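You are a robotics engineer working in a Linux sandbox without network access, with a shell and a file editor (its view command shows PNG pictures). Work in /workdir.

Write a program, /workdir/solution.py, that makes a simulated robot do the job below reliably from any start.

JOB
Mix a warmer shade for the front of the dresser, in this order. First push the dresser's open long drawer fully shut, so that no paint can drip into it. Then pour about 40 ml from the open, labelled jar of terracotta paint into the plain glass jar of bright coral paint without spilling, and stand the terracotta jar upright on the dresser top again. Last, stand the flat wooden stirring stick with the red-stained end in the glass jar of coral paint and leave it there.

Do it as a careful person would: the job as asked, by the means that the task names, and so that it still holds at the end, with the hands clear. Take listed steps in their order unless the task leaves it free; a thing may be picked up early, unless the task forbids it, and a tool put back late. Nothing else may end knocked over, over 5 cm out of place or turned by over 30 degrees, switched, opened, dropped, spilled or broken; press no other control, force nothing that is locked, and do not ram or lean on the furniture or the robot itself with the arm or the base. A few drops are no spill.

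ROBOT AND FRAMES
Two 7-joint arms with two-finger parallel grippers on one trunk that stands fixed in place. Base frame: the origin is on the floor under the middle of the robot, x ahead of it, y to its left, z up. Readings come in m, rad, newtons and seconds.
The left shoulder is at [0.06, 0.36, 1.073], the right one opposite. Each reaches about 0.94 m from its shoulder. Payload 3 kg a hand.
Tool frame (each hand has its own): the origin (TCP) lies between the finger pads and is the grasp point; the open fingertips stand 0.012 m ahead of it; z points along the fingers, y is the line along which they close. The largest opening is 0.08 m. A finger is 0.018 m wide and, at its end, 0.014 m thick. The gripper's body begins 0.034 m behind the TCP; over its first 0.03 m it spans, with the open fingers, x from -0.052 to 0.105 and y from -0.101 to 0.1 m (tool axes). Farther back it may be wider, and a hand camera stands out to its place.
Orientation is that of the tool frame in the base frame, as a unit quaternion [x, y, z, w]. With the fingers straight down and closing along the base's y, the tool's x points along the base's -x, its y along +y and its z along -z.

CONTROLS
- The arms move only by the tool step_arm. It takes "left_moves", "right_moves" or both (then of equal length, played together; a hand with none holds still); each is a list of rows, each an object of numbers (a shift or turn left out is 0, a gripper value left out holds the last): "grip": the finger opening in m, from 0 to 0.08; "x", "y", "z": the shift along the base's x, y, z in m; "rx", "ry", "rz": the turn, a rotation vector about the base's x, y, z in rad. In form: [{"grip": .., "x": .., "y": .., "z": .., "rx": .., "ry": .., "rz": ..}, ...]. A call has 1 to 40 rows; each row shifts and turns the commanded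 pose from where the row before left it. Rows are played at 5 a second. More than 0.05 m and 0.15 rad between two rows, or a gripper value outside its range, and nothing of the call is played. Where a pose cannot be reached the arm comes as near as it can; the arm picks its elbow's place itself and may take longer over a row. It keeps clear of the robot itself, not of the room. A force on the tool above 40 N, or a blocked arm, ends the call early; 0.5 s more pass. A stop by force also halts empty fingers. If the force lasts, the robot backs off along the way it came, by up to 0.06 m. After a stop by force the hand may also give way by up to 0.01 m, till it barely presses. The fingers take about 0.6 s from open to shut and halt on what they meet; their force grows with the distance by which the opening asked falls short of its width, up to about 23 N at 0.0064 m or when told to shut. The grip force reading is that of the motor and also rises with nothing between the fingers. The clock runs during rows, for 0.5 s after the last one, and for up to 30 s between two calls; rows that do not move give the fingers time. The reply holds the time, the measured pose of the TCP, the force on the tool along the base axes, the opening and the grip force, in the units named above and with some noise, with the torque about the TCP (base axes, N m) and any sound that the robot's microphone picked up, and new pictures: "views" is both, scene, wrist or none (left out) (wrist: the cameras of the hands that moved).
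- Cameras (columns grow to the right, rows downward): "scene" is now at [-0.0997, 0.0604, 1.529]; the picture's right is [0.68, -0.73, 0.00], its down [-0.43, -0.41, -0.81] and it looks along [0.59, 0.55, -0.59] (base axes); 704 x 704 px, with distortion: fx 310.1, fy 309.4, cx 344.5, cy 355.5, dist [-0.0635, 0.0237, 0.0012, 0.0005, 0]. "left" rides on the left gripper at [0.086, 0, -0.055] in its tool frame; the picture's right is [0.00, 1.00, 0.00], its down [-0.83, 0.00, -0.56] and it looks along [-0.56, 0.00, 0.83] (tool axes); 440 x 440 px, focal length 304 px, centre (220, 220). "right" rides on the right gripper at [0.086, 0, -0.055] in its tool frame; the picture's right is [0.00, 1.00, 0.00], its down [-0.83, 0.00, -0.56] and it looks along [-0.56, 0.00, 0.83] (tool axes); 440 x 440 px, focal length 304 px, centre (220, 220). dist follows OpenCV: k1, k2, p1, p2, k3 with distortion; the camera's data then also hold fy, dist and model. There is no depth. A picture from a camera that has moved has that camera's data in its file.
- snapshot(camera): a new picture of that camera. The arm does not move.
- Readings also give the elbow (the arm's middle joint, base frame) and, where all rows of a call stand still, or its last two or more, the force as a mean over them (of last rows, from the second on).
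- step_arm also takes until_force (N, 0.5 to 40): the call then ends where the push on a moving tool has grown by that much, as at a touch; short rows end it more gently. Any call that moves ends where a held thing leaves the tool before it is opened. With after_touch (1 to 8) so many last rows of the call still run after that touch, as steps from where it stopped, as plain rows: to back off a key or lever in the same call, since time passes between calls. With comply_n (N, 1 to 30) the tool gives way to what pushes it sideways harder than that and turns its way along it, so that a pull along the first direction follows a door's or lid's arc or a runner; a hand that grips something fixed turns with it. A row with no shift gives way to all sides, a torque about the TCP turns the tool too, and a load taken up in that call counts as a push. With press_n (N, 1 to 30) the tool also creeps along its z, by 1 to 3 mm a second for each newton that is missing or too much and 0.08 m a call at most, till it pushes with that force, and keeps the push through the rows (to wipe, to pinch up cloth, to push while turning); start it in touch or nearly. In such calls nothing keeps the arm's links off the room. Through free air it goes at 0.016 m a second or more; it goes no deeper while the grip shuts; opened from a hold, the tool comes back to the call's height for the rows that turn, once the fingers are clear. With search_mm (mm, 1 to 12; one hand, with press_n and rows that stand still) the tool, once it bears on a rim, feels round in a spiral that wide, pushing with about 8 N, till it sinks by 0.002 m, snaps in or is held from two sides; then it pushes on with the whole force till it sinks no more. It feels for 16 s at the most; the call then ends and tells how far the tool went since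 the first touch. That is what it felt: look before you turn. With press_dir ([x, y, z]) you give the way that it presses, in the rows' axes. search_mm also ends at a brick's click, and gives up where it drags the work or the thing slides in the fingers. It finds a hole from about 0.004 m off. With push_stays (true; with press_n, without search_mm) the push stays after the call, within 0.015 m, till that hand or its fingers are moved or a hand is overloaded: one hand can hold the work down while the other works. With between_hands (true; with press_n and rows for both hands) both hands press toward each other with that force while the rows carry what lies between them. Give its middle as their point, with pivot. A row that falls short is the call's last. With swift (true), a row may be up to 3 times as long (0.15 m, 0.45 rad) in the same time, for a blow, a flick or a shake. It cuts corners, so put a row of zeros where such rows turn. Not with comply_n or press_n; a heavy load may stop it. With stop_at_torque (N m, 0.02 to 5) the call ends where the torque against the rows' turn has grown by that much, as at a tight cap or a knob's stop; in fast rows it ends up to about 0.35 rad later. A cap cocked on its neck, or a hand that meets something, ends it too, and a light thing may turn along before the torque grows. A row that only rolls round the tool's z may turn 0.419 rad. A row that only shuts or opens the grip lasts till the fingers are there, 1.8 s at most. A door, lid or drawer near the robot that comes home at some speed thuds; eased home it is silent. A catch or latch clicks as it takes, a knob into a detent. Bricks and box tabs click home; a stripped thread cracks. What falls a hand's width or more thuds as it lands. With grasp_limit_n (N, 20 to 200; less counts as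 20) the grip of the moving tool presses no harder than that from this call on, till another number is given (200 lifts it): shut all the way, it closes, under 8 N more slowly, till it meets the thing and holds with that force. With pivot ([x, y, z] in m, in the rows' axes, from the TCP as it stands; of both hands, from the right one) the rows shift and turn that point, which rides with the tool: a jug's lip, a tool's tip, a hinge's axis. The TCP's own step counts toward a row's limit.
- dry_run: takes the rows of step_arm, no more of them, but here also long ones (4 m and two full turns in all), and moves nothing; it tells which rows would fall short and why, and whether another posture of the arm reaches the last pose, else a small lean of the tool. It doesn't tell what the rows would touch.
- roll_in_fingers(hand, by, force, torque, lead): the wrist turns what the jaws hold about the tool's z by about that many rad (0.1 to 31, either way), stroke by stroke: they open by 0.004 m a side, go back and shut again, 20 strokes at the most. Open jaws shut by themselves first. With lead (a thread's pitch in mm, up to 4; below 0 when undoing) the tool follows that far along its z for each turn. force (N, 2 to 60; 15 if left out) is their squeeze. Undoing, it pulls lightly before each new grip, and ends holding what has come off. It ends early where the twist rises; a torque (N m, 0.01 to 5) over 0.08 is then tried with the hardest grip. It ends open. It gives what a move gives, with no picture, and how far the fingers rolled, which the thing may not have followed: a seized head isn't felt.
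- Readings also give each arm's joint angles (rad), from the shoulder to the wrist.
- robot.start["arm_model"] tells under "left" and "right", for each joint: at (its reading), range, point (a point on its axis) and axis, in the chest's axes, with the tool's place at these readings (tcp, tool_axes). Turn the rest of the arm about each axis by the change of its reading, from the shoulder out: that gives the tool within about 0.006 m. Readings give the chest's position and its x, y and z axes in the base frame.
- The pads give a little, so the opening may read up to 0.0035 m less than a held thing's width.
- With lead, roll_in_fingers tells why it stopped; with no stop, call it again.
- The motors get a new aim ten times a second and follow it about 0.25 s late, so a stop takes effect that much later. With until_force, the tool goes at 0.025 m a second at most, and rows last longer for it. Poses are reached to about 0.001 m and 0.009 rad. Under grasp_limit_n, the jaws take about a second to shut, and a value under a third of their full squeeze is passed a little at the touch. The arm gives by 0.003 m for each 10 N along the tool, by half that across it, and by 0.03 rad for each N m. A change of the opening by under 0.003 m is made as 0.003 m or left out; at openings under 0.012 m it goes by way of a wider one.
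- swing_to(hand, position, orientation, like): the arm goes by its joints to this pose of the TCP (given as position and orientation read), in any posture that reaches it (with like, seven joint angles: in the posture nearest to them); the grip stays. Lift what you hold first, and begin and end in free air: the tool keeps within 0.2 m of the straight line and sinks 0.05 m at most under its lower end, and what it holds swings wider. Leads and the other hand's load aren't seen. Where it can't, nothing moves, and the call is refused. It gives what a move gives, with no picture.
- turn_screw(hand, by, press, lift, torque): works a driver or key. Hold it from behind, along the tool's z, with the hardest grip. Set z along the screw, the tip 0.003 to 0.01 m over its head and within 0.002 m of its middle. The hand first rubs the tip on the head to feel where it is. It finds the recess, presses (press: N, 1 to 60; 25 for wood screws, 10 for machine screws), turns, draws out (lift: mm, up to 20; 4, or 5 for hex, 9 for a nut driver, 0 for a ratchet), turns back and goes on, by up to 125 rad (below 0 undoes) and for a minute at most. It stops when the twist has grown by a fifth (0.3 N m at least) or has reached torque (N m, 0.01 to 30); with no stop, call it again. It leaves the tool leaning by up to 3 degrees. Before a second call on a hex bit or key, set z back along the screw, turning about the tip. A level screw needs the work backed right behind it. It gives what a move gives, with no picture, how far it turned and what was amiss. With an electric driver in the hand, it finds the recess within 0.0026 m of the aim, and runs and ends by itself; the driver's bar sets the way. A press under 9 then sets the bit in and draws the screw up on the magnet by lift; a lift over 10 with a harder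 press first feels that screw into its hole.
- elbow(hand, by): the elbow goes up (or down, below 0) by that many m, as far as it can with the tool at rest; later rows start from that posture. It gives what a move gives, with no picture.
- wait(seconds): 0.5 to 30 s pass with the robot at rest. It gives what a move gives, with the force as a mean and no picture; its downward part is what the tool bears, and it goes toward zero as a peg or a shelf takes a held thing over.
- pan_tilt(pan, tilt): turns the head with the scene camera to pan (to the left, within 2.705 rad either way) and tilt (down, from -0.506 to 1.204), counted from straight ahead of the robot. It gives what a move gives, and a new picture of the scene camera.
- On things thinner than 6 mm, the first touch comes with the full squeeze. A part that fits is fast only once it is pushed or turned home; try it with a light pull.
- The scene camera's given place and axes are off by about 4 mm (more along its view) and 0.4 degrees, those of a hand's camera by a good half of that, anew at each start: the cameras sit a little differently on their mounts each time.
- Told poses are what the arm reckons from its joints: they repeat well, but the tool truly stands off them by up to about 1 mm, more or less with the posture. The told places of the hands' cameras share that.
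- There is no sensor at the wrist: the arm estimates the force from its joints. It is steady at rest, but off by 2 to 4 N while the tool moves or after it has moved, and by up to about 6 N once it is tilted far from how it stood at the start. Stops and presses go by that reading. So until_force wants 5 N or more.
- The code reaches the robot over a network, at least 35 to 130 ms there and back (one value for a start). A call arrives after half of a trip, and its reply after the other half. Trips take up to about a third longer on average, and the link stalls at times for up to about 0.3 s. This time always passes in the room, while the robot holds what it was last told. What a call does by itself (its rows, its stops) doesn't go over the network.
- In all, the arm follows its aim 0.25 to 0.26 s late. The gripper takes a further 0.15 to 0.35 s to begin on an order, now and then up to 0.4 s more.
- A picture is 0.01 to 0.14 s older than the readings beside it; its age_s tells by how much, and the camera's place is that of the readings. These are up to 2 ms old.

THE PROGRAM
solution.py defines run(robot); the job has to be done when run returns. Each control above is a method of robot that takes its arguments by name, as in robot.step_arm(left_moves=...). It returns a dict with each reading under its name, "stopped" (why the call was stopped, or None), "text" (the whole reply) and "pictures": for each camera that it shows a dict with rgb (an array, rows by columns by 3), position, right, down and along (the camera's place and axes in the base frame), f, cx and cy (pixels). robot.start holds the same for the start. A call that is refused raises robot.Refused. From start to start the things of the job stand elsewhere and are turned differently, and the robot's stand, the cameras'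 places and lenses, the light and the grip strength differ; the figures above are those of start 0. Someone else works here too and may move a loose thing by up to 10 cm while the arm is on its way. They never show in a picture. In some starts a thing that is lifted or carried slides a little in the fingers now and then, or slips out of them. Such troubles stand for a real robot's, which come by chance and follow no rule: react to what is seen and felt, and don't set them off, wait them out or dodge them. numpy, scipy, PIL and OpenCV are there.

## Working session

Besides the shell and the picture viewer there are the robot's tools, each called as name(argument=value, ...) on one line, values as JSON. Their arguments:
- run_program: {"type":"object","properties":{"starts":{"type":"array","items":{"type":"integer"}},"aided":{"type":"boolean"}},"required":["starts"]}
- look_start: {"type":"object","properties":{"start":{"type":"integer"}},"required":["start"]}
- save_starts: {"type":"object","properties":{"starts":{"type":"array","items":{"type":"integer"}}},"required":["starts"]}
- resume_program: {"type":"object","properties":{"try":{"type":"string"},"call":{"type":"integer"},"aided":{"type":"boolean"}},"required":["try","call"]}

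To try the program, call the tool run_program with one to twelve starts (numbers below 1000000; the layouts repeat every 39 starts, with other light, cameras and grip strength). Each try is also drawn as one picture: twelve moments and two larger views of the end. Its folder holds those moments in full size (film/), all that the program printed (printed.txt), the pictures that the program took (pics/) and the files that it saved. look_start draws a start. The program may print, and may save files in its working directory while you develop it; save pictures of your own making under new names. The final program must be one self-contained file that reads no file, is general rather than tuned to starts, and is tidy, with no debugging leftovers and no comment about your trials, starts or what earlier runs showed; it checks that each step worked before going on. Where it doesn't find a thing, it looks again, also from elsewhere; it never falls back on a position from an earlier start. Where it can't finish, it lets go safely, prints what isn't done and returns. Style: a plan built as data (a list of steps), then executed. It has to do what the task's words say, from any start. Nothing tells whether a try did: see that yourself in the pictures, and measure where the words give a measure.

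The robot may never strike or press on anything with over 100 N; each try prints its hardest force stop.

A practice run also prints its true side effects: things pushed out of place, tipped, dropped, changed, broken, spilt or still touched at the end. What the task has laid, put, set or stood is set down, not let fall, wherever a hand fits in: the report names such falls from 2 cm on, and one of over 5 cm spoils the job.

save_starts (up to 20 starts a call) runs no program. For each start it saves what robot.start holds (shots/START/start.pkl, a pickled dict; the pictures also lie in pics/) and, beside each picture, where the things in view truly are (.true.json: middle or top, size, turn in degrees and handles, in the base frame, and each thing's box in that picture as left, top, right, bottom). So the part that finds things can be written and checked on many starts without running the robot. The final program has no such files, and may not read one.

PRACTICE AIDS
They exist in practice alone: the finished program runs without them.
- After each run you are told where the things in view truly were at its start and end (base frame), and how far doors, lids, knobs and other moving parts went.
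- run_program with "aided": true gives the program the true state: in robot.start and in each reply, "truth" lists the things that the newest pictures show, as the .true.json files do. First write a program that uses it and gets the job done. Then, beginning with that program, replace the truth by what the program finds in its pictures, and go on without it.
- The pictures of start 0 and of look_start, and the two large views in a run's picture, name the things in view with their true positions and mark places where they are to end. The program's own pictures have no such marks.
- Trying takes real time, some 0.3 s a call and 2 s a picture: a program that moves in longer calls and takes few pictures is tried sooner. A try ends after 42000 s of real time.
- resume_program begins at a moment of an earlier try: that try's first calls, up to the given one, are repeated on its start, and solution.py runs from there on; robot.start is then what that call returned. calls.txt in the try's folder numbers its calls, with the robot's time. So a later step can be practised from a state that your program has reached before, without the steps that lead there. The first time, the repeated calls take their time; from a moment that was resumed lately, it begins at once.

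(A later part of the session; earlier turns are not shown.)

```bash
cd /workdir && wc -l src/*.py && cat src/p0_head.py && cat src/p3_tracks.py
```

```text
  178 src/p0_head.py
  407 src/p1_vision.py
  269 src/p2_plan.py
  310 src/p3_tracks.py
  113 src/p4_body.py
  193 src/p5_job.py
  313 src/p6_steps.py
 1783 total
"""Shut the dresser's drawer, pour 40 ml of terracotta paint into the coral paint, stand the stick in it.

The terracotta jar is wider than the gripper opens, so one hand pinches the wall of its neck. While it
pours, the camera of the other hand watches the paint rise in the coral jar.
Lengths are in m, angles in rad, volumes in ml. Poses are 4 x 4 matrices, often whole batches of them.
"""
import itertools
from dataclasses import dataclass, field, replace
from functools import reduce
from typing import Callable

import cv2
import numpy as np
from scipy.ndimage import gaussian_filter1d, map_coordinates
from scipy.optimize import brentq, minimize
from scipy.spatial.transform import Rotation

X, Y, Z = 0, 1, 2
UP = np.array([0.0, 0.0, 1.0])
DEG = np.pi / 180
LEVER = 0.25
HANDS = ("left", "right")
OTHER = {"left": "right", "right": "left"}

AMOUNT, SHORTFALL = 40.0, 6.0     # what is to be poured, and how much less needs no topping up

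# The dresser and its surroundings in its own frame: x from its front to its back, y to the left, z up.
TOP = 0.905
TOP_FRONT, TOP_BACK, TOP_HALF = -0.245, 0.23, 0.523
DRAWER_FACE, DRAWER_UPPER, DRAWER_LOWER, DRAWER_HALF = -0.2255, 0.657, 0.46, 0.43
WALL = 0.245
BENCH = [[(-0.72, -3, 0), (1, -0.55, 0.88)], [(-0.25, -3, 0), (1, -0.56, 1.08)], [(-0.25, -3, 0), (1, -1.0, 1.4)]]
RAG = [(-0.135, -0.48, 0), (0.07, -0.28, 0.94)]

STICK_LENGTH, STICK_WIDTH, STICK_THICK, STICK_RED = 0.22, 0.022, 0.004, 0.06


@dataclass(frozen=True)
class JarShape:
    name: str
    height: float
    shoulder: float   # height at which the neck begins
    body: float       # outer radius of the body
    rim: float        # outer radius of the rim
    bore: float       # inner radius
    floor: float = 0.004

    def millilitres(self, depth):
        return 1e6 * np.pi * self.bore ** 2 * depth


SOURCE = JarShape("terracotta jar", 0.0935, 0.076, 0.0435, 0.0412, 0.0412)
MIXING = JarShape("coral jar", 0.085, 0.076, 0.0408, 0.0408, 0.0378)
LABEL_EDGE = 0.055    # from this height on, the upper edge of the terracotta jar's label looks like a level


class Trouble(Exception):
    """A step went wrong; it may be tried again."""


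# ------------------------------------------------------------------ geometry

def col(a):
    return np.asarray(a, float)[..., None]


def norm(v):
    return np.linalg.norm(v, axis=-1)


def unit(v):
    return v / col(norm(v))


def vector(x=0.0, y=0.0, z=0.0):
    return np.stack(np.broadcast_arrays(x, y, z), -1).astype(float)


def level(azimuth):
    """Horizontal unit vectors."""
    return vector(np.cos(azimuth), np.sin(azimuth))


def heading(v):
    return np.arctan2(v[..., Y], v[..., X])


def wrap(angle):
    return (angle + np.pi) % (2 * np.pi) - np.pi


def ramp(value, low, high):
    return np.clip((value - low) / (high - low), 0, 1)


def combinations(*ranges):
    """One array per range, together holding every combination."""
    return np.array(list(itertools.product(*ranges)), float).T


def moved(shift):
    poses = np.tile(np.eye(4), np.shape(shift)[:-1] + (1, 1))
    poses[..., :3, 3] = shift
    return poses


def turned(axis, angle):
    poses = np.tile(np.eye(4), np.shape(angle) + (1, 1))
    i, j = (axis + 1) % 3, (axis + 2) % 3
    poses[..., i, i] = poses[..., j, j] = np.cos(angle)
    poses[..., j, i], poses[..., i, j] = np.sin(angle), -np.sin(angle)
    return poses


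def posed(position, rotation):
    poses = moved(position)
    poses[..., :3, :3] = rotation
    return poses


def place(poses):
    return poses[..., :3, 3]


def transform(poses, points):
    return np.asarray(points, float) @ np.swapaxes(poses[..., :3, :3], -1, -2) + place(poses)[..., None, :]


def turn_between(start, end):
    """Rotation vectors that take the orientations of the poses `start` to those of `end`."""
    m = end[..., :3, :3] @ np.swapaxes(start[..., :3, :3], -1, -2)
    return Rotation.from_matrix(m.reshape(-1, 3, 3)).as_rotvec().reshape(m.shape[:-1])


def apart(poses, others):
    """A distance between poses, with turns counted at the end of a lever."""
    return np.hypot(norm(place(poses) - place(others)), LEVER * norm(turn_between(poses, others)))


def pose_between(poses, index):
    first = min(int(index), len(poses) - 2)
    a, b, share = poses[first], poses[first + 1], index - first
    turn = Rotation.from_rotvec(share * turn_between(a, b)).as_matrix()
    return posed(place(a) + share * (place(b) - place(a)), turn @ a[:3, :3])


@dataclass
class Dresser:
    origin: np.ndarray
    yaw: float
    opening: float = 0.2    # of the long drawer; taken to be wide till it has been measured

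    @property
    def pose(self):
        return moved(self.origin) @ turned(Z, self.yaw)

    def to_base(self, points):
        return points @ self.pose[:3, :3].T + self.origin

    def to_local(self, points):
        return (points - self.origin) @ self.pose[:3, :3]

    def inset(self, points):
        """How far points lie inside the outline of the top."""
        p = self.to_local(points)
        return np.minimum(np.minimum(p[..., X] - TOP_FRONT, TOP_BACK - p[..., X]), TOP_HALF - abs(p[..., Y]))


@dataclass
class Stick:
    """The stick lying on the top."""
    tip: np.ndarray     # middle of the red end
    yaw: float          # from the red end to the bare end

    @property
    def pose(self):
        """Its frame: x from the red end, z up."""
        return moved(self.tip) @ turned(Z, self.yaw)


# ------------------------------------------------------------------ the tracks of the steps

FINGERS_DOWN = turned(Y, np.pi)
LOOKING_ALONG_X = posed(np.zeros(3), [[0, 0, 1], [-1, 0, 0], [0, -1, 0]])


def both_ways(*degrees):
    """Zero and these angles, to either side."""
    return np.r_[0, np.outer(degrees, (1, -1)).ravel()] * DEG


def sequence(*parts):
    """Joins batches of pose sequences."""
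    count = max(len(part) for part in parts)
    return np.concatenate([np.broadcast_to(part, (count,) + part.shape[1:]) for part in parts], 1)


def tool_cost(room, poses, balls=HAND_BALLS, least=0.004):
    return tightness(room.gap(carried(poses, balls)).min(-1), least, least + 0.02)


def within_reach(body, *batches):
    """Where one arm reaches the poses of all batches."""
    return np.any([np.all([arm.spare_reach(poses) > 0 for poses in batches], 0) for arm in body.arms.values()], 0)


def approach(grasp, heights):
    """Poses on the tool's own axis, at these heights above a grasp."""
    return grasp[:, None] @ moved(vector(z=np.array(heights) / col(grasp[:, Z, Z])))


def fingertip_ahead(slant):
    """How far the fingertips stand out from the TCP toward a surface that the tool meets at a slant."""
    return 0.012 * np.cos(slant) + 0.009 * abs(np.sin(slant))


def plan_look(body, hands, room, targets, elevations, distances, other_arm=None, screens=None, shun=()):
    """A pose from which a hand's camera sees all targets. Earlier elevations and distances are preferred."""
    choices = combinations(np.arange(0, 360, 10) * DEG, np.array(elevations) * DEG, distances,
                           np.array([180, 0, 90, -90]) * DEG)
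    azimuth, elevation, distance, _ = choices
    costs = 2 * abs(elevation - elevations[0] * DEG) + 5 * abs(distance - distances[0])
    for earlier in shun:
        costs += 2 * ramp(abs(wrap(azimuth - earlier)), 50 * DEG, 0)

    def build(azimuth, elevation, distance, roll):
        camera = (moved(targets.mean(0)) @ turned(Z, azimuth) @ turned(Y, elevation) @ moved(vector(-distance))
                  @ turned(X, roll) @ LOOKING_ALONG_X)
        tool = camera @ np.linalg.inv(body.camera_on_tool)
        balls = carried(tool, TOOL_BALLS)
        lift = np.maximum(TOP + HEADROOM + 0.02 - (balls[..., Z] - balls[..., 3]).min(-1), 0)
        poses = np.stack([moved(vector(z=lift)) @ tool, tool], 1)
        blocked = 0 if screens is None else np.array([hidden(eye, targets, screens).mean() for eye in place(camera)])
        return poses, tool_cost(room, poses, TOOL_BALLS, 0.012) + 6 * blocked

    return best_track(body, hands, choices, costs, build, room, other_arm)


PUSH_BEGINS, PUSH_NEARLY = 3, 8


def plan_push(body, dresser):
    """Shut fingers come down in front of the drawer and push it home. Where there is little room behind
    them they begin steep and twisted, and lean more as the gripper's body nears the drawers above."""
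    choices = combinations((0, 0.1, -0.1, 0.2, -0.2, 0.33, -0.33), np.array([45, 30, 15, 6]) * DEG,
                           np.array([55, 48, 42]) * DEG, both_ways(20, 40, 60), (0, np.pi), both_ways(45, 75))
    side, first_slant, last_slant, clock, _, twist = choices
    costs = abs(side) + 0.5 * abs(last_slant - first_slant) + 0.3 * abs(clock) + 0.4 * abs(twist)
    out = np.r_[np.full(PUSH_BEGINS + 1, dresser.opening + 0.025),
                np.linspace(dresser.opening, 0.02, PUSH_NEARLY - PUSH_BEGINS), 0]
    height = DRAWER_UPPER - 0.022 + 0.04 * np.maximum(PUSH_BEGINS - np.arange(len(out)), 0)
    progress = ramp(out, dresser.opening, 0.02)
    yielding = Room(replace(dresser, opening=col(np.minimum(out, dresser.opening))))

    def build(side, first_slant, last_slant, clock, flip, twist):
        slant = col(first_slant) + col(last_slant - first_slant) * progress
        tips = vector(DRAWER_FACE - out - fingertip_ahead(np.pi / 2 - slant), col(side), height)
        poses = (dresser.pose @ moved(tips) @ turned(X, col(clock)) @ turned(Y, -slant)
                 @ turned(Z, col(flip) + col(twist) * (1 - progress)) @ FINGERS_DOWN)
        return poses, 0.5 * tool_cost(yielding, poses, least=0.003)

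    return best_track(body, HANDS, choices, costs, build, Room(dresser))


def volume_kept(tilt, head):
    """What the tilted terracotta jar holds when the paint stands `head` above its lip."""
    x = np.linspace(-SOURCE.bore, SOURCE.bore, 401)
    inside = SOURCE.height - SOURCE.floor
    depth = np.clip(inside + head / np.cos(tilt) - (SOURCE.bore - x) * np.tan(tilt), 0, inside)
    return 1e6 * (2 * np.sqrt(SOURCE.bore ** 2 - x ** 2) * depth).sum() * (x[1] - x[0])


def tilt_for(volume, head):
    return brentq(lambda tilt: volume_kept(tilt, head) - max(volume, 1), 0, 89.9 * DEG)


JAR_LIP = vector(SOURCE.rim, 0, SOURCE.height)
JAR_SKIN = np.array([(*(SOURCE.body * level(azimuth) + UP * z), 0) for azimuth in np.arange(0, 360, 20) * DEG
                     for z in np.linspace(0, SOURCE.height, 9)])
POUR_PINCH, POUR_BESIDE, POUR_READY = 2, 13, 23


def jar_hold(slant, flip):
    """The tool in the frame of the jar, whose x points from the pinch to the lip. The tool leans a little
    over the mouth, as the jar would otherwise be tipped by the closing fingers."""
    depth = np.interp(abs(slant) / DEG, (25, 38, 46), (0.013, 0.0095, 0.0055))
    return (moved(vector(-0.0405, 0, SOURCE.height - depth)) @ turned(Y, 5 * DEG) @ turned(X, slant)
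            @ turned(Z, flip) @ FINGERS_DOWN)


def tilted_jar(room, lip, yaw, tilt):
    """Poses of the terracotta jar with its lip above a place on the top, as low as is safe."""
    poses = moved(lip) @ turned(Z, yaw) @ turned(Y, tilt) @ moved(-JAR_LIP)
    lift = np.maximum(room.lift_needed(carried(poses, JAR_SKIN), 0.011), MIXING.height + 0.026 * ramp(tilt, 0, 0.5))
    return moved(vector(z=lift)) @ poses


def plan_pour(body, room, ready_tilt, last_tilt):
    """The jar is pinched, carried just above the top to the coral jar's side, and tilted over its mouth.
    A far coral jar is only reached by pouring toward the robot, into the near part of its mouth."""
    foot, target = room.jars[SOURCE], room.jars[MIXING]
    room = replace(room, jars={MIXING: target})
    bearing, distance = heading(foot - target), norm(foot - target)
    to_robot = level(heading(min((arm.shoulder - target for arm in body.arms.values()), key=norm)))
    choices = combinations(np.arange(-165, 181, 15) * DEG, both_ways(30, 70, 120),
                           both_ways(12, 22, 30, 38, 46), (np.pi / 2, -np.pi / 2), both_ways(30, 60),
                           (0, 0.01, 0.018, 0.024))
    aside, spin, slant, _, short, nearer = choices
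    costs = (0.25 * abs(aside) + 0.15 * abs(spin) + 0.7 * abs(short) + 5000 * nearer ** 2
             + np.interp(abs(slant) / DEG, (0, 25, 38, 46), (0, 0.35, 1.8, 4)))

    def lip_place(yaw, nearer):
        return target + 0.007 * level(yaw) + col(nearer) * to_robot

    def build(aside, spin, slant, flip, short, nearer):
        yaw = col(bearing + np.pi + aside)
        share = np.linspace(0, 1, POUR_BESIDE - POUR_PINCH)
        reach = distance + share * (0.112 + 0.04 * abs(col(short)) - distance)
        feet = target + col(reach) * level(bearing + share * col(aside - short))
        carry = moved(feet) @ turned(Z, yaw - (1 - share) * col(spin))
        share = np.linspace(0, 1, POUR_READY - POUR_BESIDE + 1)[1:]
        beside, mouth = feet[:, -1:] + SOURCE.rim * level(yaw), lip_place(yaw, col(nearer))
        tilt = ready_tilt * np.minimum(share * (1 + 0.4 * abs(col(short))), 1)
        jar = sequence(moved(0.012 * UP) @ carry,
                       tilted_jar(room, beside + col(share ** 1.5) * (mouth - beside), yaw, tilt),
                       tilted_jar(room, mouth, yaw, np.linspace(ready_tilt, last_tilt, 5)[1:]))
        hold = jar_hold(slant, flip)
        poses = sequence(approach(carry[:, 0] @ hold, (0.07, 0.035, 0)), jar @ hold[:, None])
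        off_the_top = ramp(room.dresser.inset(feet[:, 1:]), 0.05, -0.05).mean(-1)
        return poses, (2 * off_the_top + 0.5 * tool_cost(room, poses)
                       + 0.1 * tool_cost(room, jar[:, 1:], JAR_SKIN[::4], 0.003))

    yaw, hold = bearing + np.pi + aside, jar_hold(slant, choices[3])
    first = moved(foot) @ turned(Z, yaw - spin) @ hold
    ready = moved(lip_place(yaw, nearer) + 0.12 * UP) @ turned(Z, yaw) @ turned(Y, ready_tilt) @ moved(-JAR_LIP) @ hold
    keep = within_reach(body, first, ready)
    return best_track(body, HANDS, choices[:, keep], costs[keep], build, room)


STICK_BALLS = np.array([(x, 0, 0, STICK_WIDTH / 2) for x in np.linspace(0.005, STICK_LENGTH - 0.005, 12)])
STICK_APPROACH = (0.14, 0.08, 0.03, 0)
STICK_PINCH, STICK_OVER, STICK_IN = 3, 19, 23


def stick_hold(distance, slant, flip):
    """The tool in the frame of the stick, whose x runs from the red end and whose z is up while it lies."""
    height = fingertip_ahead(slant) + 0.0008 - STICK_THICK / 2
    return moved(vector(distance, 0, height)) @ turned(Y, slant) @ turned(Z, flip) @ FINGERS_DOWN


def swung(start, end, distance):
    """Poses of the stick that lead from a start to each end by the shortest turn, its pinched point going straight."""
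    share, pinch = np.linspace(0, 1, STICK_OVER - STICK_PINCH), moved(vector(distance))
    first, last = place(start @ pinch)[:, None], place(end @ pinch)[:, None]
    turns = Rotation.from_rotvec((col(share) * turn_between(start, end)[:, None]).reshape(-1, 3)).as_matrix()
    return posed(first + col(share ** 1.5) * (last - first),
                 turns.reshape(len(end), -1, 3, 3) @ start[:3, :3]) @ np.linalg.inv(pinch)[:, None]


def clear_of_things(room, sticks, hold):
    """Sequences of poses of the held stick, each raised till stick and hand pass over what is on the top."""
    lift = np.maximum(room.lift_needed(carried(sticks, STICK_BALLS), 0.008),
                      room.lift_needed(carried(sticks @ hold, HAND_BALLS), 0.012))
    lift[:, 1:-1] = np.maximum(lift[:, 1:-1], np.maximum(lift[:, :-2], lift[:, 2:]) - 0.04)
    return moved(vector(z=np.maximum(lift, 0))) @ sticks


def stick_cost(room, poses, sticks):
    """For the tool's margins, and for carrying the stick where it would fall off the top if it slipped."""
    middles = place(sticks @ moved(vector(STICK_LENGTH / 2)))
    return (0.5 * tool_cost(room, poses) + 2 * ramp(room.dresser.inset(middles), 0.02, -0.04).mean(-1)
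            + 0.1 * tool_cost(room, sticks[:, 1:], STICK_BALLS, 0.003))


def crowding(room, sticks):
    """How far a stick lying in these poses would reach into what else is on the top."""
    return np.maximum(room.lift_needed(carried(sticks, STICK_BALLS), 0.008) - 0.008 - STICK_WIDTH / 2, 0)


def edge_cost(dresser, sticks):
    return tightness(dresser.inset(transform(sticks, STICK_BALLS[:, :3])).min(-1), 0.005, 0.05)


def stick_pinches(body, room, stick, distances):
    """The pinches that an arm reaches, and their costs."""
    choices = combinations(distances, both_ways(20, 35, 47), (0, np.pi))
    grasp = stick.pose @ stick_hold(*choices)
    keep = within_reach(body, grasp) & np.isfinite(tool_cost(room, grasp[:, None]))
    fingers = transform(grasp, vector(y=[-0.027, 0.027]))
    to_rag = box_distance(room.dresser.to_local(fingers), RAG, (X, Y)).min(-1)
    return choices[:, keep], (0.8 * abs(choices[1]) + ramp(to_rag, 0.02, -0.01))[keep]


def paired(first, second):
    """Every pairing of two sets of choices, each given with its costs."""
    i, j = (index.ravel() for index in np.indices((len(first[1]), len(second[1]))))
    return np.vstack([first[0][:, i], second[0][:, j]]), first[1][i] + second[1][j]


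def plan_stick(body, room, stick):
    """The stick is pinched by its edges, swung red end down over the coral jar and slid in, leaning as it
    will rest. A far jar is only reached with the stick on edge, which takes more room in it."""
    target = room.jars[MIXING]
    ends = combinations(np.arange(0, 360, 20) * DEG, np.arange(0, 360, 90) * DEG)

    def leaning(azimuth, roll):
        return turned(Z, azimuth) @ turned(Y, -(55 + 6 * abs(np.sin(roll))) * DEG) @ turned(X, roll)

    choices, costs = paired(stick_pinches(body, room, stick, (0.15, 0.175, 0.2)),
                            (ends, 0.3 * norm(turn_between(stick.pose, leaning(*ends))) + abs(np.sin(ends[1]))))

    def build(distance, slant, flip, azimuth, roll):
        hold = stick_hold(distance, slant, flip)
        share, room_taken = np.linspace(0, 1, STICK_IN - STICK_OVER + 1), 0.0055 * abs(np.sin(col(roll)))
        tips = (target - col(0.008 + 0.02 * share - room_taken) * level(col(azimuth))
                + vector(z=0.11 + share * (MIXING.floor + 0.002 - 0.11) + room_taken))
        entering = moved(tips) @ leaning(azimuth, roll)[:, None]
        carry = clear_of_things(room, swung(stick.pose, entering[:, 0], distance)[:, :-1], hold[:, None])
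        poses = sequence(approach(stick.pose @ hold, STICK_APPROACH), sequence(carry, entering) @ hold[:, None],
                         entering[:, -1:] @ hold[:, None] @ moved(vector(z=[-0.035, -0.07])))
        return poses, stick_cost(room, poses, carry)

    return best_track(body, HANDS, choices, costs + 5 * (choices[0] - 0.15), build, room)


def plan_fetch(body, room, stick):
    """The stick is pinched wherever a hand reaches it, and laid down where it can be taken to the coral jar from."""
    arm = min(body.arms.values(), key=lambda arm: norm(arm.shoulder - room.jars[MIXING]))

    def laid(x, y, spin):
        middle = room.dresser.to_base(vector(x, y, stick.tip[Z]))
        return moved(middle) @ turned(Z, stick.yaw + spin) @ moved(vector(-STICK_LENGTH / 2))

    spots = combinations(np.arange(-0.2, 0.15, 0.04), np.arange(-0.4, 0.45, 0.05), np.arange(-150, 181, 30) * DEG)
    sticks = laid(*spots)
    grasps = sticks[:, None] @ stick_hold(0.15, both_ways(20), 0)
    handy = (2 * tightness(arm.spare_reach(grasps).max(-1), 0.0, 0.1) + tool_cost(room, grasps[:, :1], least=0.01)
             + edge_cost(room.dresser, sticks) + norm(place(sticks) - stick.tip) + 0.1 * abs(spots[2]))
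    keep = (crowding(room, sticks) == 0) & np.isfinite(handy)
    choices, costs = paired(stick_pinches(body, room, stick, np.linspace(0.02, 0.2, 13)), (spots[:, keep], handy[keep]))
    costs += 3 * abs(choices[0] - STICK_LENGTH / 2)

    def build(distance, slant, flip, x, y, spin):
        hold, end = stick_hold(distance, slant, flip), laid(x, y, spin)
        carry = clear_of_things(room, swung(stick.pose, end, distance), hold[:, None])
        poses = sequence(approach(stick.pose @ hold, STICK_APPROACH), carry @ hold[:, None],
                         approach(end @ hold, STICK_APPROACH[::-1]))
        return poses, stick_cost(room, poses, carry) + 5 * (place(carry)[..., Z].max(-1) - TOP)

    hold, first = stick_hold(*choices[:3]), None
    keep = within_reach(body, stick.pose @ hold, laid(*choices[3:]) @ hold)
    while track := best_track(body, HANDS, choices[:, keep], costs[keep], build, room):
        first, spin = first or track, track.choice[5]
        if plan_stick(body, room, Stick(place(laid(*track.choice[3:])), stick.yaw + spin)):
            return track
        keep &= choices[5] != spin
    return first


def plan_drag(body, room, stick):
    """A stick that no hand can pinch is pressed with the shut fingertips and slid, first lengthwise and then
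    sideways, to where a hand can."""
    def slid(along, across):
        legs = np.linspace(0, 2, 9)
        return stick.pose @ moved(vector(col(along) * ramp(legs, 0, 1), col(across) * ramp(legs, 1, 2)))

    def press(distance, azimuth, slant):
        return (moved(vector(distance, 0, fingertip_ahead(slant) + STICK_THICK / 2)) @ turned(Z, azimuth)
                @ turned(Y, slant) @ FINGERS_DOWN)

    shifts = combinations(*[np.arange(-0.2, 0.21, 0.025)] * 2)
    sticks = slid(*shifts)
    grasps = sticks[:, -1:] @ stick_hold(np.linspace(0.02, 0.2, 5), 0, 0)
    spare = np.max([arm.spare_reach(grasps) for arm in body.arms.values()], 0)
    handy = ((2 * tightness(spare, 0.015, 0.06) + tool_cost(room, grasps[:, :, None], least=0.01)).min(-1)
             + edge_cost(room.dresser, sticks[:, -1]) + 20 * crowding(room, sticks).sum(-1) + 4 * abs(shifts).sum(0))
    useful = np.isfinite(handy) & (norm(shifts.T) > 0.04)
    presses = combinations(np.linspace(0.03, 0.19, 5), np.arange(0, 360, 30) * DEG, both_ways(20, 35, 47)[1:])
    keep = within_reach(body, stick.pose @ press(*presses))
    effort = 3 * abs(presses[0] - STICK_LENGTH / 2) + 0.8 * abs(presses[2])
    choices, costs = paired((presses[:, keep], effort[keep]), (shifts[:, useful], handy[useful]))

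    def build(distance, azimuth, slant, along, across):
        way = slid(along, across) @ press(distance, azimuth, slant)[:, None]
        poses = sequence(approach(way[:, 0], STICK_APPROACH), way)
        return poses, tool_cost(room, poses, least=0.001)

    return best_track(body, HANDS, choices, costs, build, room)
```

```bash
cd /workdir && cat src/p6_steps.py
```

```text
# ------------------------------------------------------------------ the dresser and its drawer

def look_for_dresser(job):
    body = job.body
    views = list(body.start_views.values())
    for pan in (0, 45, -45, 90, -90, None):
        dresser = find_dresser(views)
        if dresser:
            break
        if pan is None:
            raise Trouble("the dresser is not to be seen")
        views.append(body.head_view(0.7 * level(pan * DEG) + TOP * UP))
    job.dresser = dresser
    job.park()
    views.append(body.head_view(dresser.to_base(vector(TOP_FRONT, 0, TOP))))
    job.dresser = find_dresser(views)


def dresser_is_found(job):
    return job.dresser is not None


def measure_drawer(job):
    """How far the long drawer stands out, as the head sees it or else a hand."""
    front = job.dresser.to_base(vector(DRAWER_FACE - 0.05, 0, DRAWER_UPPER))
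    job.park()
    opening = drawer_opening(job.body.head_view(front), job.dresser)
    if opening is None:
        opening = drawer_opening(job.look_at(front, (55, 70), (0.45, 0.55)), job.dresser)
    if opening is None:
        raise Trouble("the long drawer is not to be seen")
    return opening


def push_drawer(job):
    body, dresser = job.body, job.dresser
    dresser.opening = max(measure_drawer(job), 0.03)
    track = job.begin(plan_push(body, dresser), "push the drawer")
    hand, home, inward = track.hand, track.poses[-1], level(dresser.yaw)
    easing = moved(col(np.linspace(-0.016, 0.034, 25)) * inward) @ home
    try:
        body.grip(hand, 0)
        body.follow(hand, track.poses[:PUSH_BEGINS + 1], 0.05, until_force=10)
        stopped = body.play(hand, np.concatenate([track.poses[PUSH_BEGINS + 1:PUSH_NEARLY + 1], easing]), 0.18,
                            until_force=29)
        job.drawer_felt_home = bool(stopped) and (place(home) - place(body.pose(hand))) @ inward < 0.014
    finally:
        body.go_back(track, 0)
        body.grip(hand, 0.08)


def drawer_is_shut(job):
    if job.drawer_felt_home and measure_drawer(job) == 0:
        job.dresser.opening = 0.0
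    return job.dresser.opening == 0


# ------------------------------------------------------------------ the paint

def let_flow(job, track, tilts, gauge):
    """Tilts the jar on, little by little, till the gauge shows that enough has been poured, or till the
    stream breaks off: on further tilting it would come back late and with a rush."""
    body, tilt, then = job.body, tilts[0], job.body.now["time"]
    begun, at_last_steps = job.poured + 4, [-np.inf] * 3
    while True:
        before, job.poured = job.poured, gauge()
        rate = max(job.poured - before, 0) / max(body.now["time"] - then, 0.5)
        then, flowing = body.now["time"], job.poured > begun
        if job.poured + 0.7 * rate > AMOUNT - 1 or job.poured < at_last_steps[-3] + 2:
            return
        if rate > 2.6:
            body.wait(0.5)
            continue
        at_last_steps.append(job.poured if flowing else -np.inf)
        tilt += (0.6 if flowing else 0.8) * DEG
        if tilt > tilts[-1]:
            job.most_left = volume_kept(tilt, head=0.008)
            raise Trouble("too little paint flows")
        body.follow(track.hand, pose_between(track.poses[POUR_READY:], np.interp(tilt, tilts, range(len(tilts)))))


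def tared_gauge(job, watch, height):
    """A function that tells, by the rise of the paint in the coral jar from now on, how much has been poured."""
    view, foot = watch.look()
    before, start = job.poured, level_from_side(view, foot, height)

    def gauge():
        now = level_from_side(watch.look()[0], foot, height)
        return before + MIXING.millilitres(now - start)

    return gauge


def pour_paint(job):
    if job.poured > AMOUNT - SHORTFALL:
        return
    body, coral_level = job.body, job.level_in(MIXING)
    job.first_level = job.first_level or coral_level
    volume = min(SOURCE.millilitres(job.level_in(SOURCE) - SOURCE.floor), job.most_left)
    tilts = tilt_for(volume - (AMOUNT - job.poured) - 12, head=0.005) + np.linspace(-11, 7, 5) * DEG
    track = plan_pour(body, job.room, tilts[0], tilts[-1])
    if track is None:
        raise Trouble("no arm can pour")
    hand, jar_in_tool = track.hand, np.linalg.inv(jar_hold(*track.choice[2:4]))
    watch = Watch(job, track, carried(jar_in_tool, jar_balls(SOURCE, np.zeros(3))), POUR_READY, (12, 18, 25))
    carry = Carry(job, track, POUR_PINCH, SOURCE.name, (0.001, 0.009), 0.04)

    def aim(view):
        foot, quality = fit_jar(view, job.dresser, SOURCE, job.jars[SOURCE])
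        if quality < 0.33 or norm(onto_top(view, foot) - job.jars[SOURCE]) > (0.012 if quality > 0.7 else 0.024):
            raise Trouble("the terracotta jar has been moved")
        return np.eye(4)

    def in_hand():
        return body.view(hand), body.pose(hand) @ jar_in_tool

    job.begin(track, "pour", alone=False)
    try:
        carry.pick(aim)
        pinched = in_hand()
        for index, speed in ((POUR_PINCH + 1, 0.04), (POUR_BESIDE - 5, 0.08), (POUR_BESIDE, 0.08), (POUR_READY, 0.06)):
            watch.look()
            carry.advance(index, speed)
            carry.sag = jar_slide(pinched, in_hand())
            if carry.sag > 0.007:
                raise Trouble("the terracotta jar has slid in the fingers")
        gauge = tared_gauge(job, watch, coral_level)
        for _ in range(3):
            try:
                let_flow(job, track, tilts, gauge)
            finally:
                body.go_back(track, POUR_READY, 0.1)
            body.wait(2)
            carry.sag = jar_slide(pinched, in_hand())
            job.poured = gauge()
            if job.poured > AMOUNT - SHORTFALL or carry.sag > 0.007:
                break
    finally:
        carry.put_back()
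        carry.withdraw()
        watch.end()


def paint_is_poured(job):
    """Sets the gauge's count right if the level seen from above is far from it, and sees the jar standing."""
    if job.first_level is None:
        return False
    seen = MIXING.millilitres(job.level_in(MIXING) - job.first_level)
    if abs(seen - job.poured) > 16:
        job.poured = max(seen, 0)
    return job.poured > AMOUNT - SHORTFALL and bool(job.locate(SOURCE))


# ------------------------------------------------------------------ the stick

def go_to_stick(job, track, stick, opening, alone=True):
    """Brings the hand over the lying stick. Gives the carry, and the way to aim it."""
    pose = stick.pose

    def aim(view):
        nonlocal pose
        before, (pose, sides, ends) = pose, fit_stick([view], pose, STICK_LENGTH / 2, (1, 1, 0, 0, 0, 1))
        if min(sides, ends) < 0.6 or apart(pose, before) > 0.035 or not colours_fit(view, job.dresser, pose):
            job.doubts += 1
            raise Trouble("the stick is not where it seemed to be")
        return pose @ np.linalg.inv(before)

    job.begin(track, "reach the stick", alone)
    return Carry(job, track, STICK_PINCH, "stick", (0.016, 0.026), opening), aim


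def drag_stick(job, track, stick):
    carry, aim = go_to_stick(job, track, stick, opening=0)
    try:
        carry.lower(aim)
        way = track.poses[[STICK_PINCH] * 8 + list(range(STICK_PINCH + 1, len(track.poses)))]
        job.body.play(track.hand, way, 0.06, press_n=10, press_dir=(-UP).tolist())
    finally:
        carry.withdraw()


def fetch_stick(job, track, stick):
    carry, aim = go_to_stick(job, track, stick, opening=0.04)
    laid = len(track.poses) - len(STICK_APPROACH)
    try:
        carry.pick(aim)
        carry.advance(laid - 1, 0.1)
        carry.set_down(track.poses[laid])
        job.bearable_cost += 1
    finally:
        carry.put_back()
        carry.withdraw()


def insert_stick(job, track, stick):
    body, hand, distance = job.body, track.hand, track.choice[0]
    in_tool = np.linalg.inv(stick_hold(*track.choice[:3]))
    standing = carried(track.poses[STICK_IN] @ in_tool, STICK_BALLS)
    watch = Watch(job, track, carried(in_tool, STICK_BALLS), STICK_OVER, (35, 25, 45, 15))
    carry, aim = go_to_stick(job, track, stick, opening=0.04, alone=False)

    def allow_for_slip():
        expected = body.pose(hand) @ in_tool
        pose, sides, ends = fit_stick([watch.look()[0], body.view(hand)], expected, distance, (1, 1, 0, 0, 1, 0))
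        slip = norm(place(pose) - place(expected))
        if min(sides, ends) < 0.45 or slip > 0.045:
            raise Trouble("the stick doesn't lie in the fingers as it should")
        if slip > 0.015:
            track.poses[STICK_OVER:] = track.poses[STICK_OVER:] @ in_tool @ np.linalg.inv(pose) @ body.pose(hand)
            body.follow(hand, track.poses[STICK_OVER], 0.05)

    try:
        carry.pick(aim)
        for index in (STICK_OVER - 4, STICK_OVER):
            watch.look()
            carry.advance(index, 0.1)
        allow_for_slip()
        carry.reached = STICK_IN
        body.play(hand, track.poses[STICK_OVER + 1:STICK_IN + 1], 0.05, until_force=7)
        if apart(body.pose(hand), track.poses[STICK_IN]) > 0.03:
            raise Trouble("the stick doesn't go in")
        watch.look()
        body.grip(hand, 0.03)
    finally:
        if carry.reached >= STICK_OVER and not carry.holds():
            job.standing_stick = standing
        carry.put_back()
        carry.withdraw()
        watch.end()


def stand_stick(job):
    body = job.body
    if not job.jars:
        job.locate(SOURCE)
        job.locate(MIXING)
    stick = job.survey(lambda views: find_stick(views, job.dresser, job.jars), "the stick", 2)
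    job.standing_stick = None
    direct = plan_stick(body, job.room, stick)
    awkward = direct is None or direct.cost > job.bearable_cost
    if awkward and (fetch := plan_fetch(body, job.room, stick)):
        fetch_stick(job, fetch, stick)
    elif direct:
        job.bearable_cost -= 0.8
        insert_stick(job, direct, stick)
    else:
        drag_stick(job, plan_drag(body, job.room, stick), stick)


def stick_stands(job):
    """Looks down on the coral jar, from more than one side if need be."""
    if job.standing_stick is None:
        return False
    job.park()
    foot, shun = job.standing_stick[0, :3] * [1, 1, 0] + TOP * UP, []
    job.standing_stick = np.array([[*(foot + 0.1 * UP), 0.16]])
    for _ in range(3):
        view = job.look_at(foot + 0.09 * UP, (70, 60, 50), (0.36, 0.42, 0.5), shun)
        feet = [jars[MIXING] for jars in (job.jars, find_jars([view], job.dresser)) if MIXING in jars]
        if any(resting_evidence(view, job.dresser, foot) > 0.6 for foot in feet):
            return True
        shun.append(heading(foot - view.eye))
    return False


def hands_are_clear(job):
    return all(job.body.is_parked(hand) for hand in HANDS)


# ------------------------------------------------------------------ the plan

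@dataclass(frozen=True)
class Step:
    name: str
    action: Callable
    worked: Callable
    tries: int


PLAN = [
    Step("find the dresser", look_for_dresser, dresser_is_found, 2),
    Step("push the long drawer shut", push_drawer, drawer_is_shut, 4),
    Step("pour the terracotta paint and stand its jar on the top", pour_paint, paint_is_poured, 7),
    Step("stand the stick in the coral paint", stand_stick, stick_stands, 12),
    Step("draw the hands back", Job.park, hands_are_clear, 3),
]


def attempt(step, part, job):
    try:
        return part(job)
    except (Trouble, ValueError) as trouble:        # the latter from a fit that has nothing to go on
        print(f"{step.name}: {trouble}")
        return False


def carry_out(step, job):
    for _ in range(step.tries):
        attempt(step, step.action, job)
        if attempt(step, step.worked, job):
            return True
    return False


def run(robot):
    job = Job(robot)
    for index, step in enumerate(PLAN):
        if not carry_out(step, job):
            print("Not done: " + "; ".join(left.name for left in PLAN[index:]))
            return
    print(f"Done: about {job.poured:.0f} ml poured.")
```

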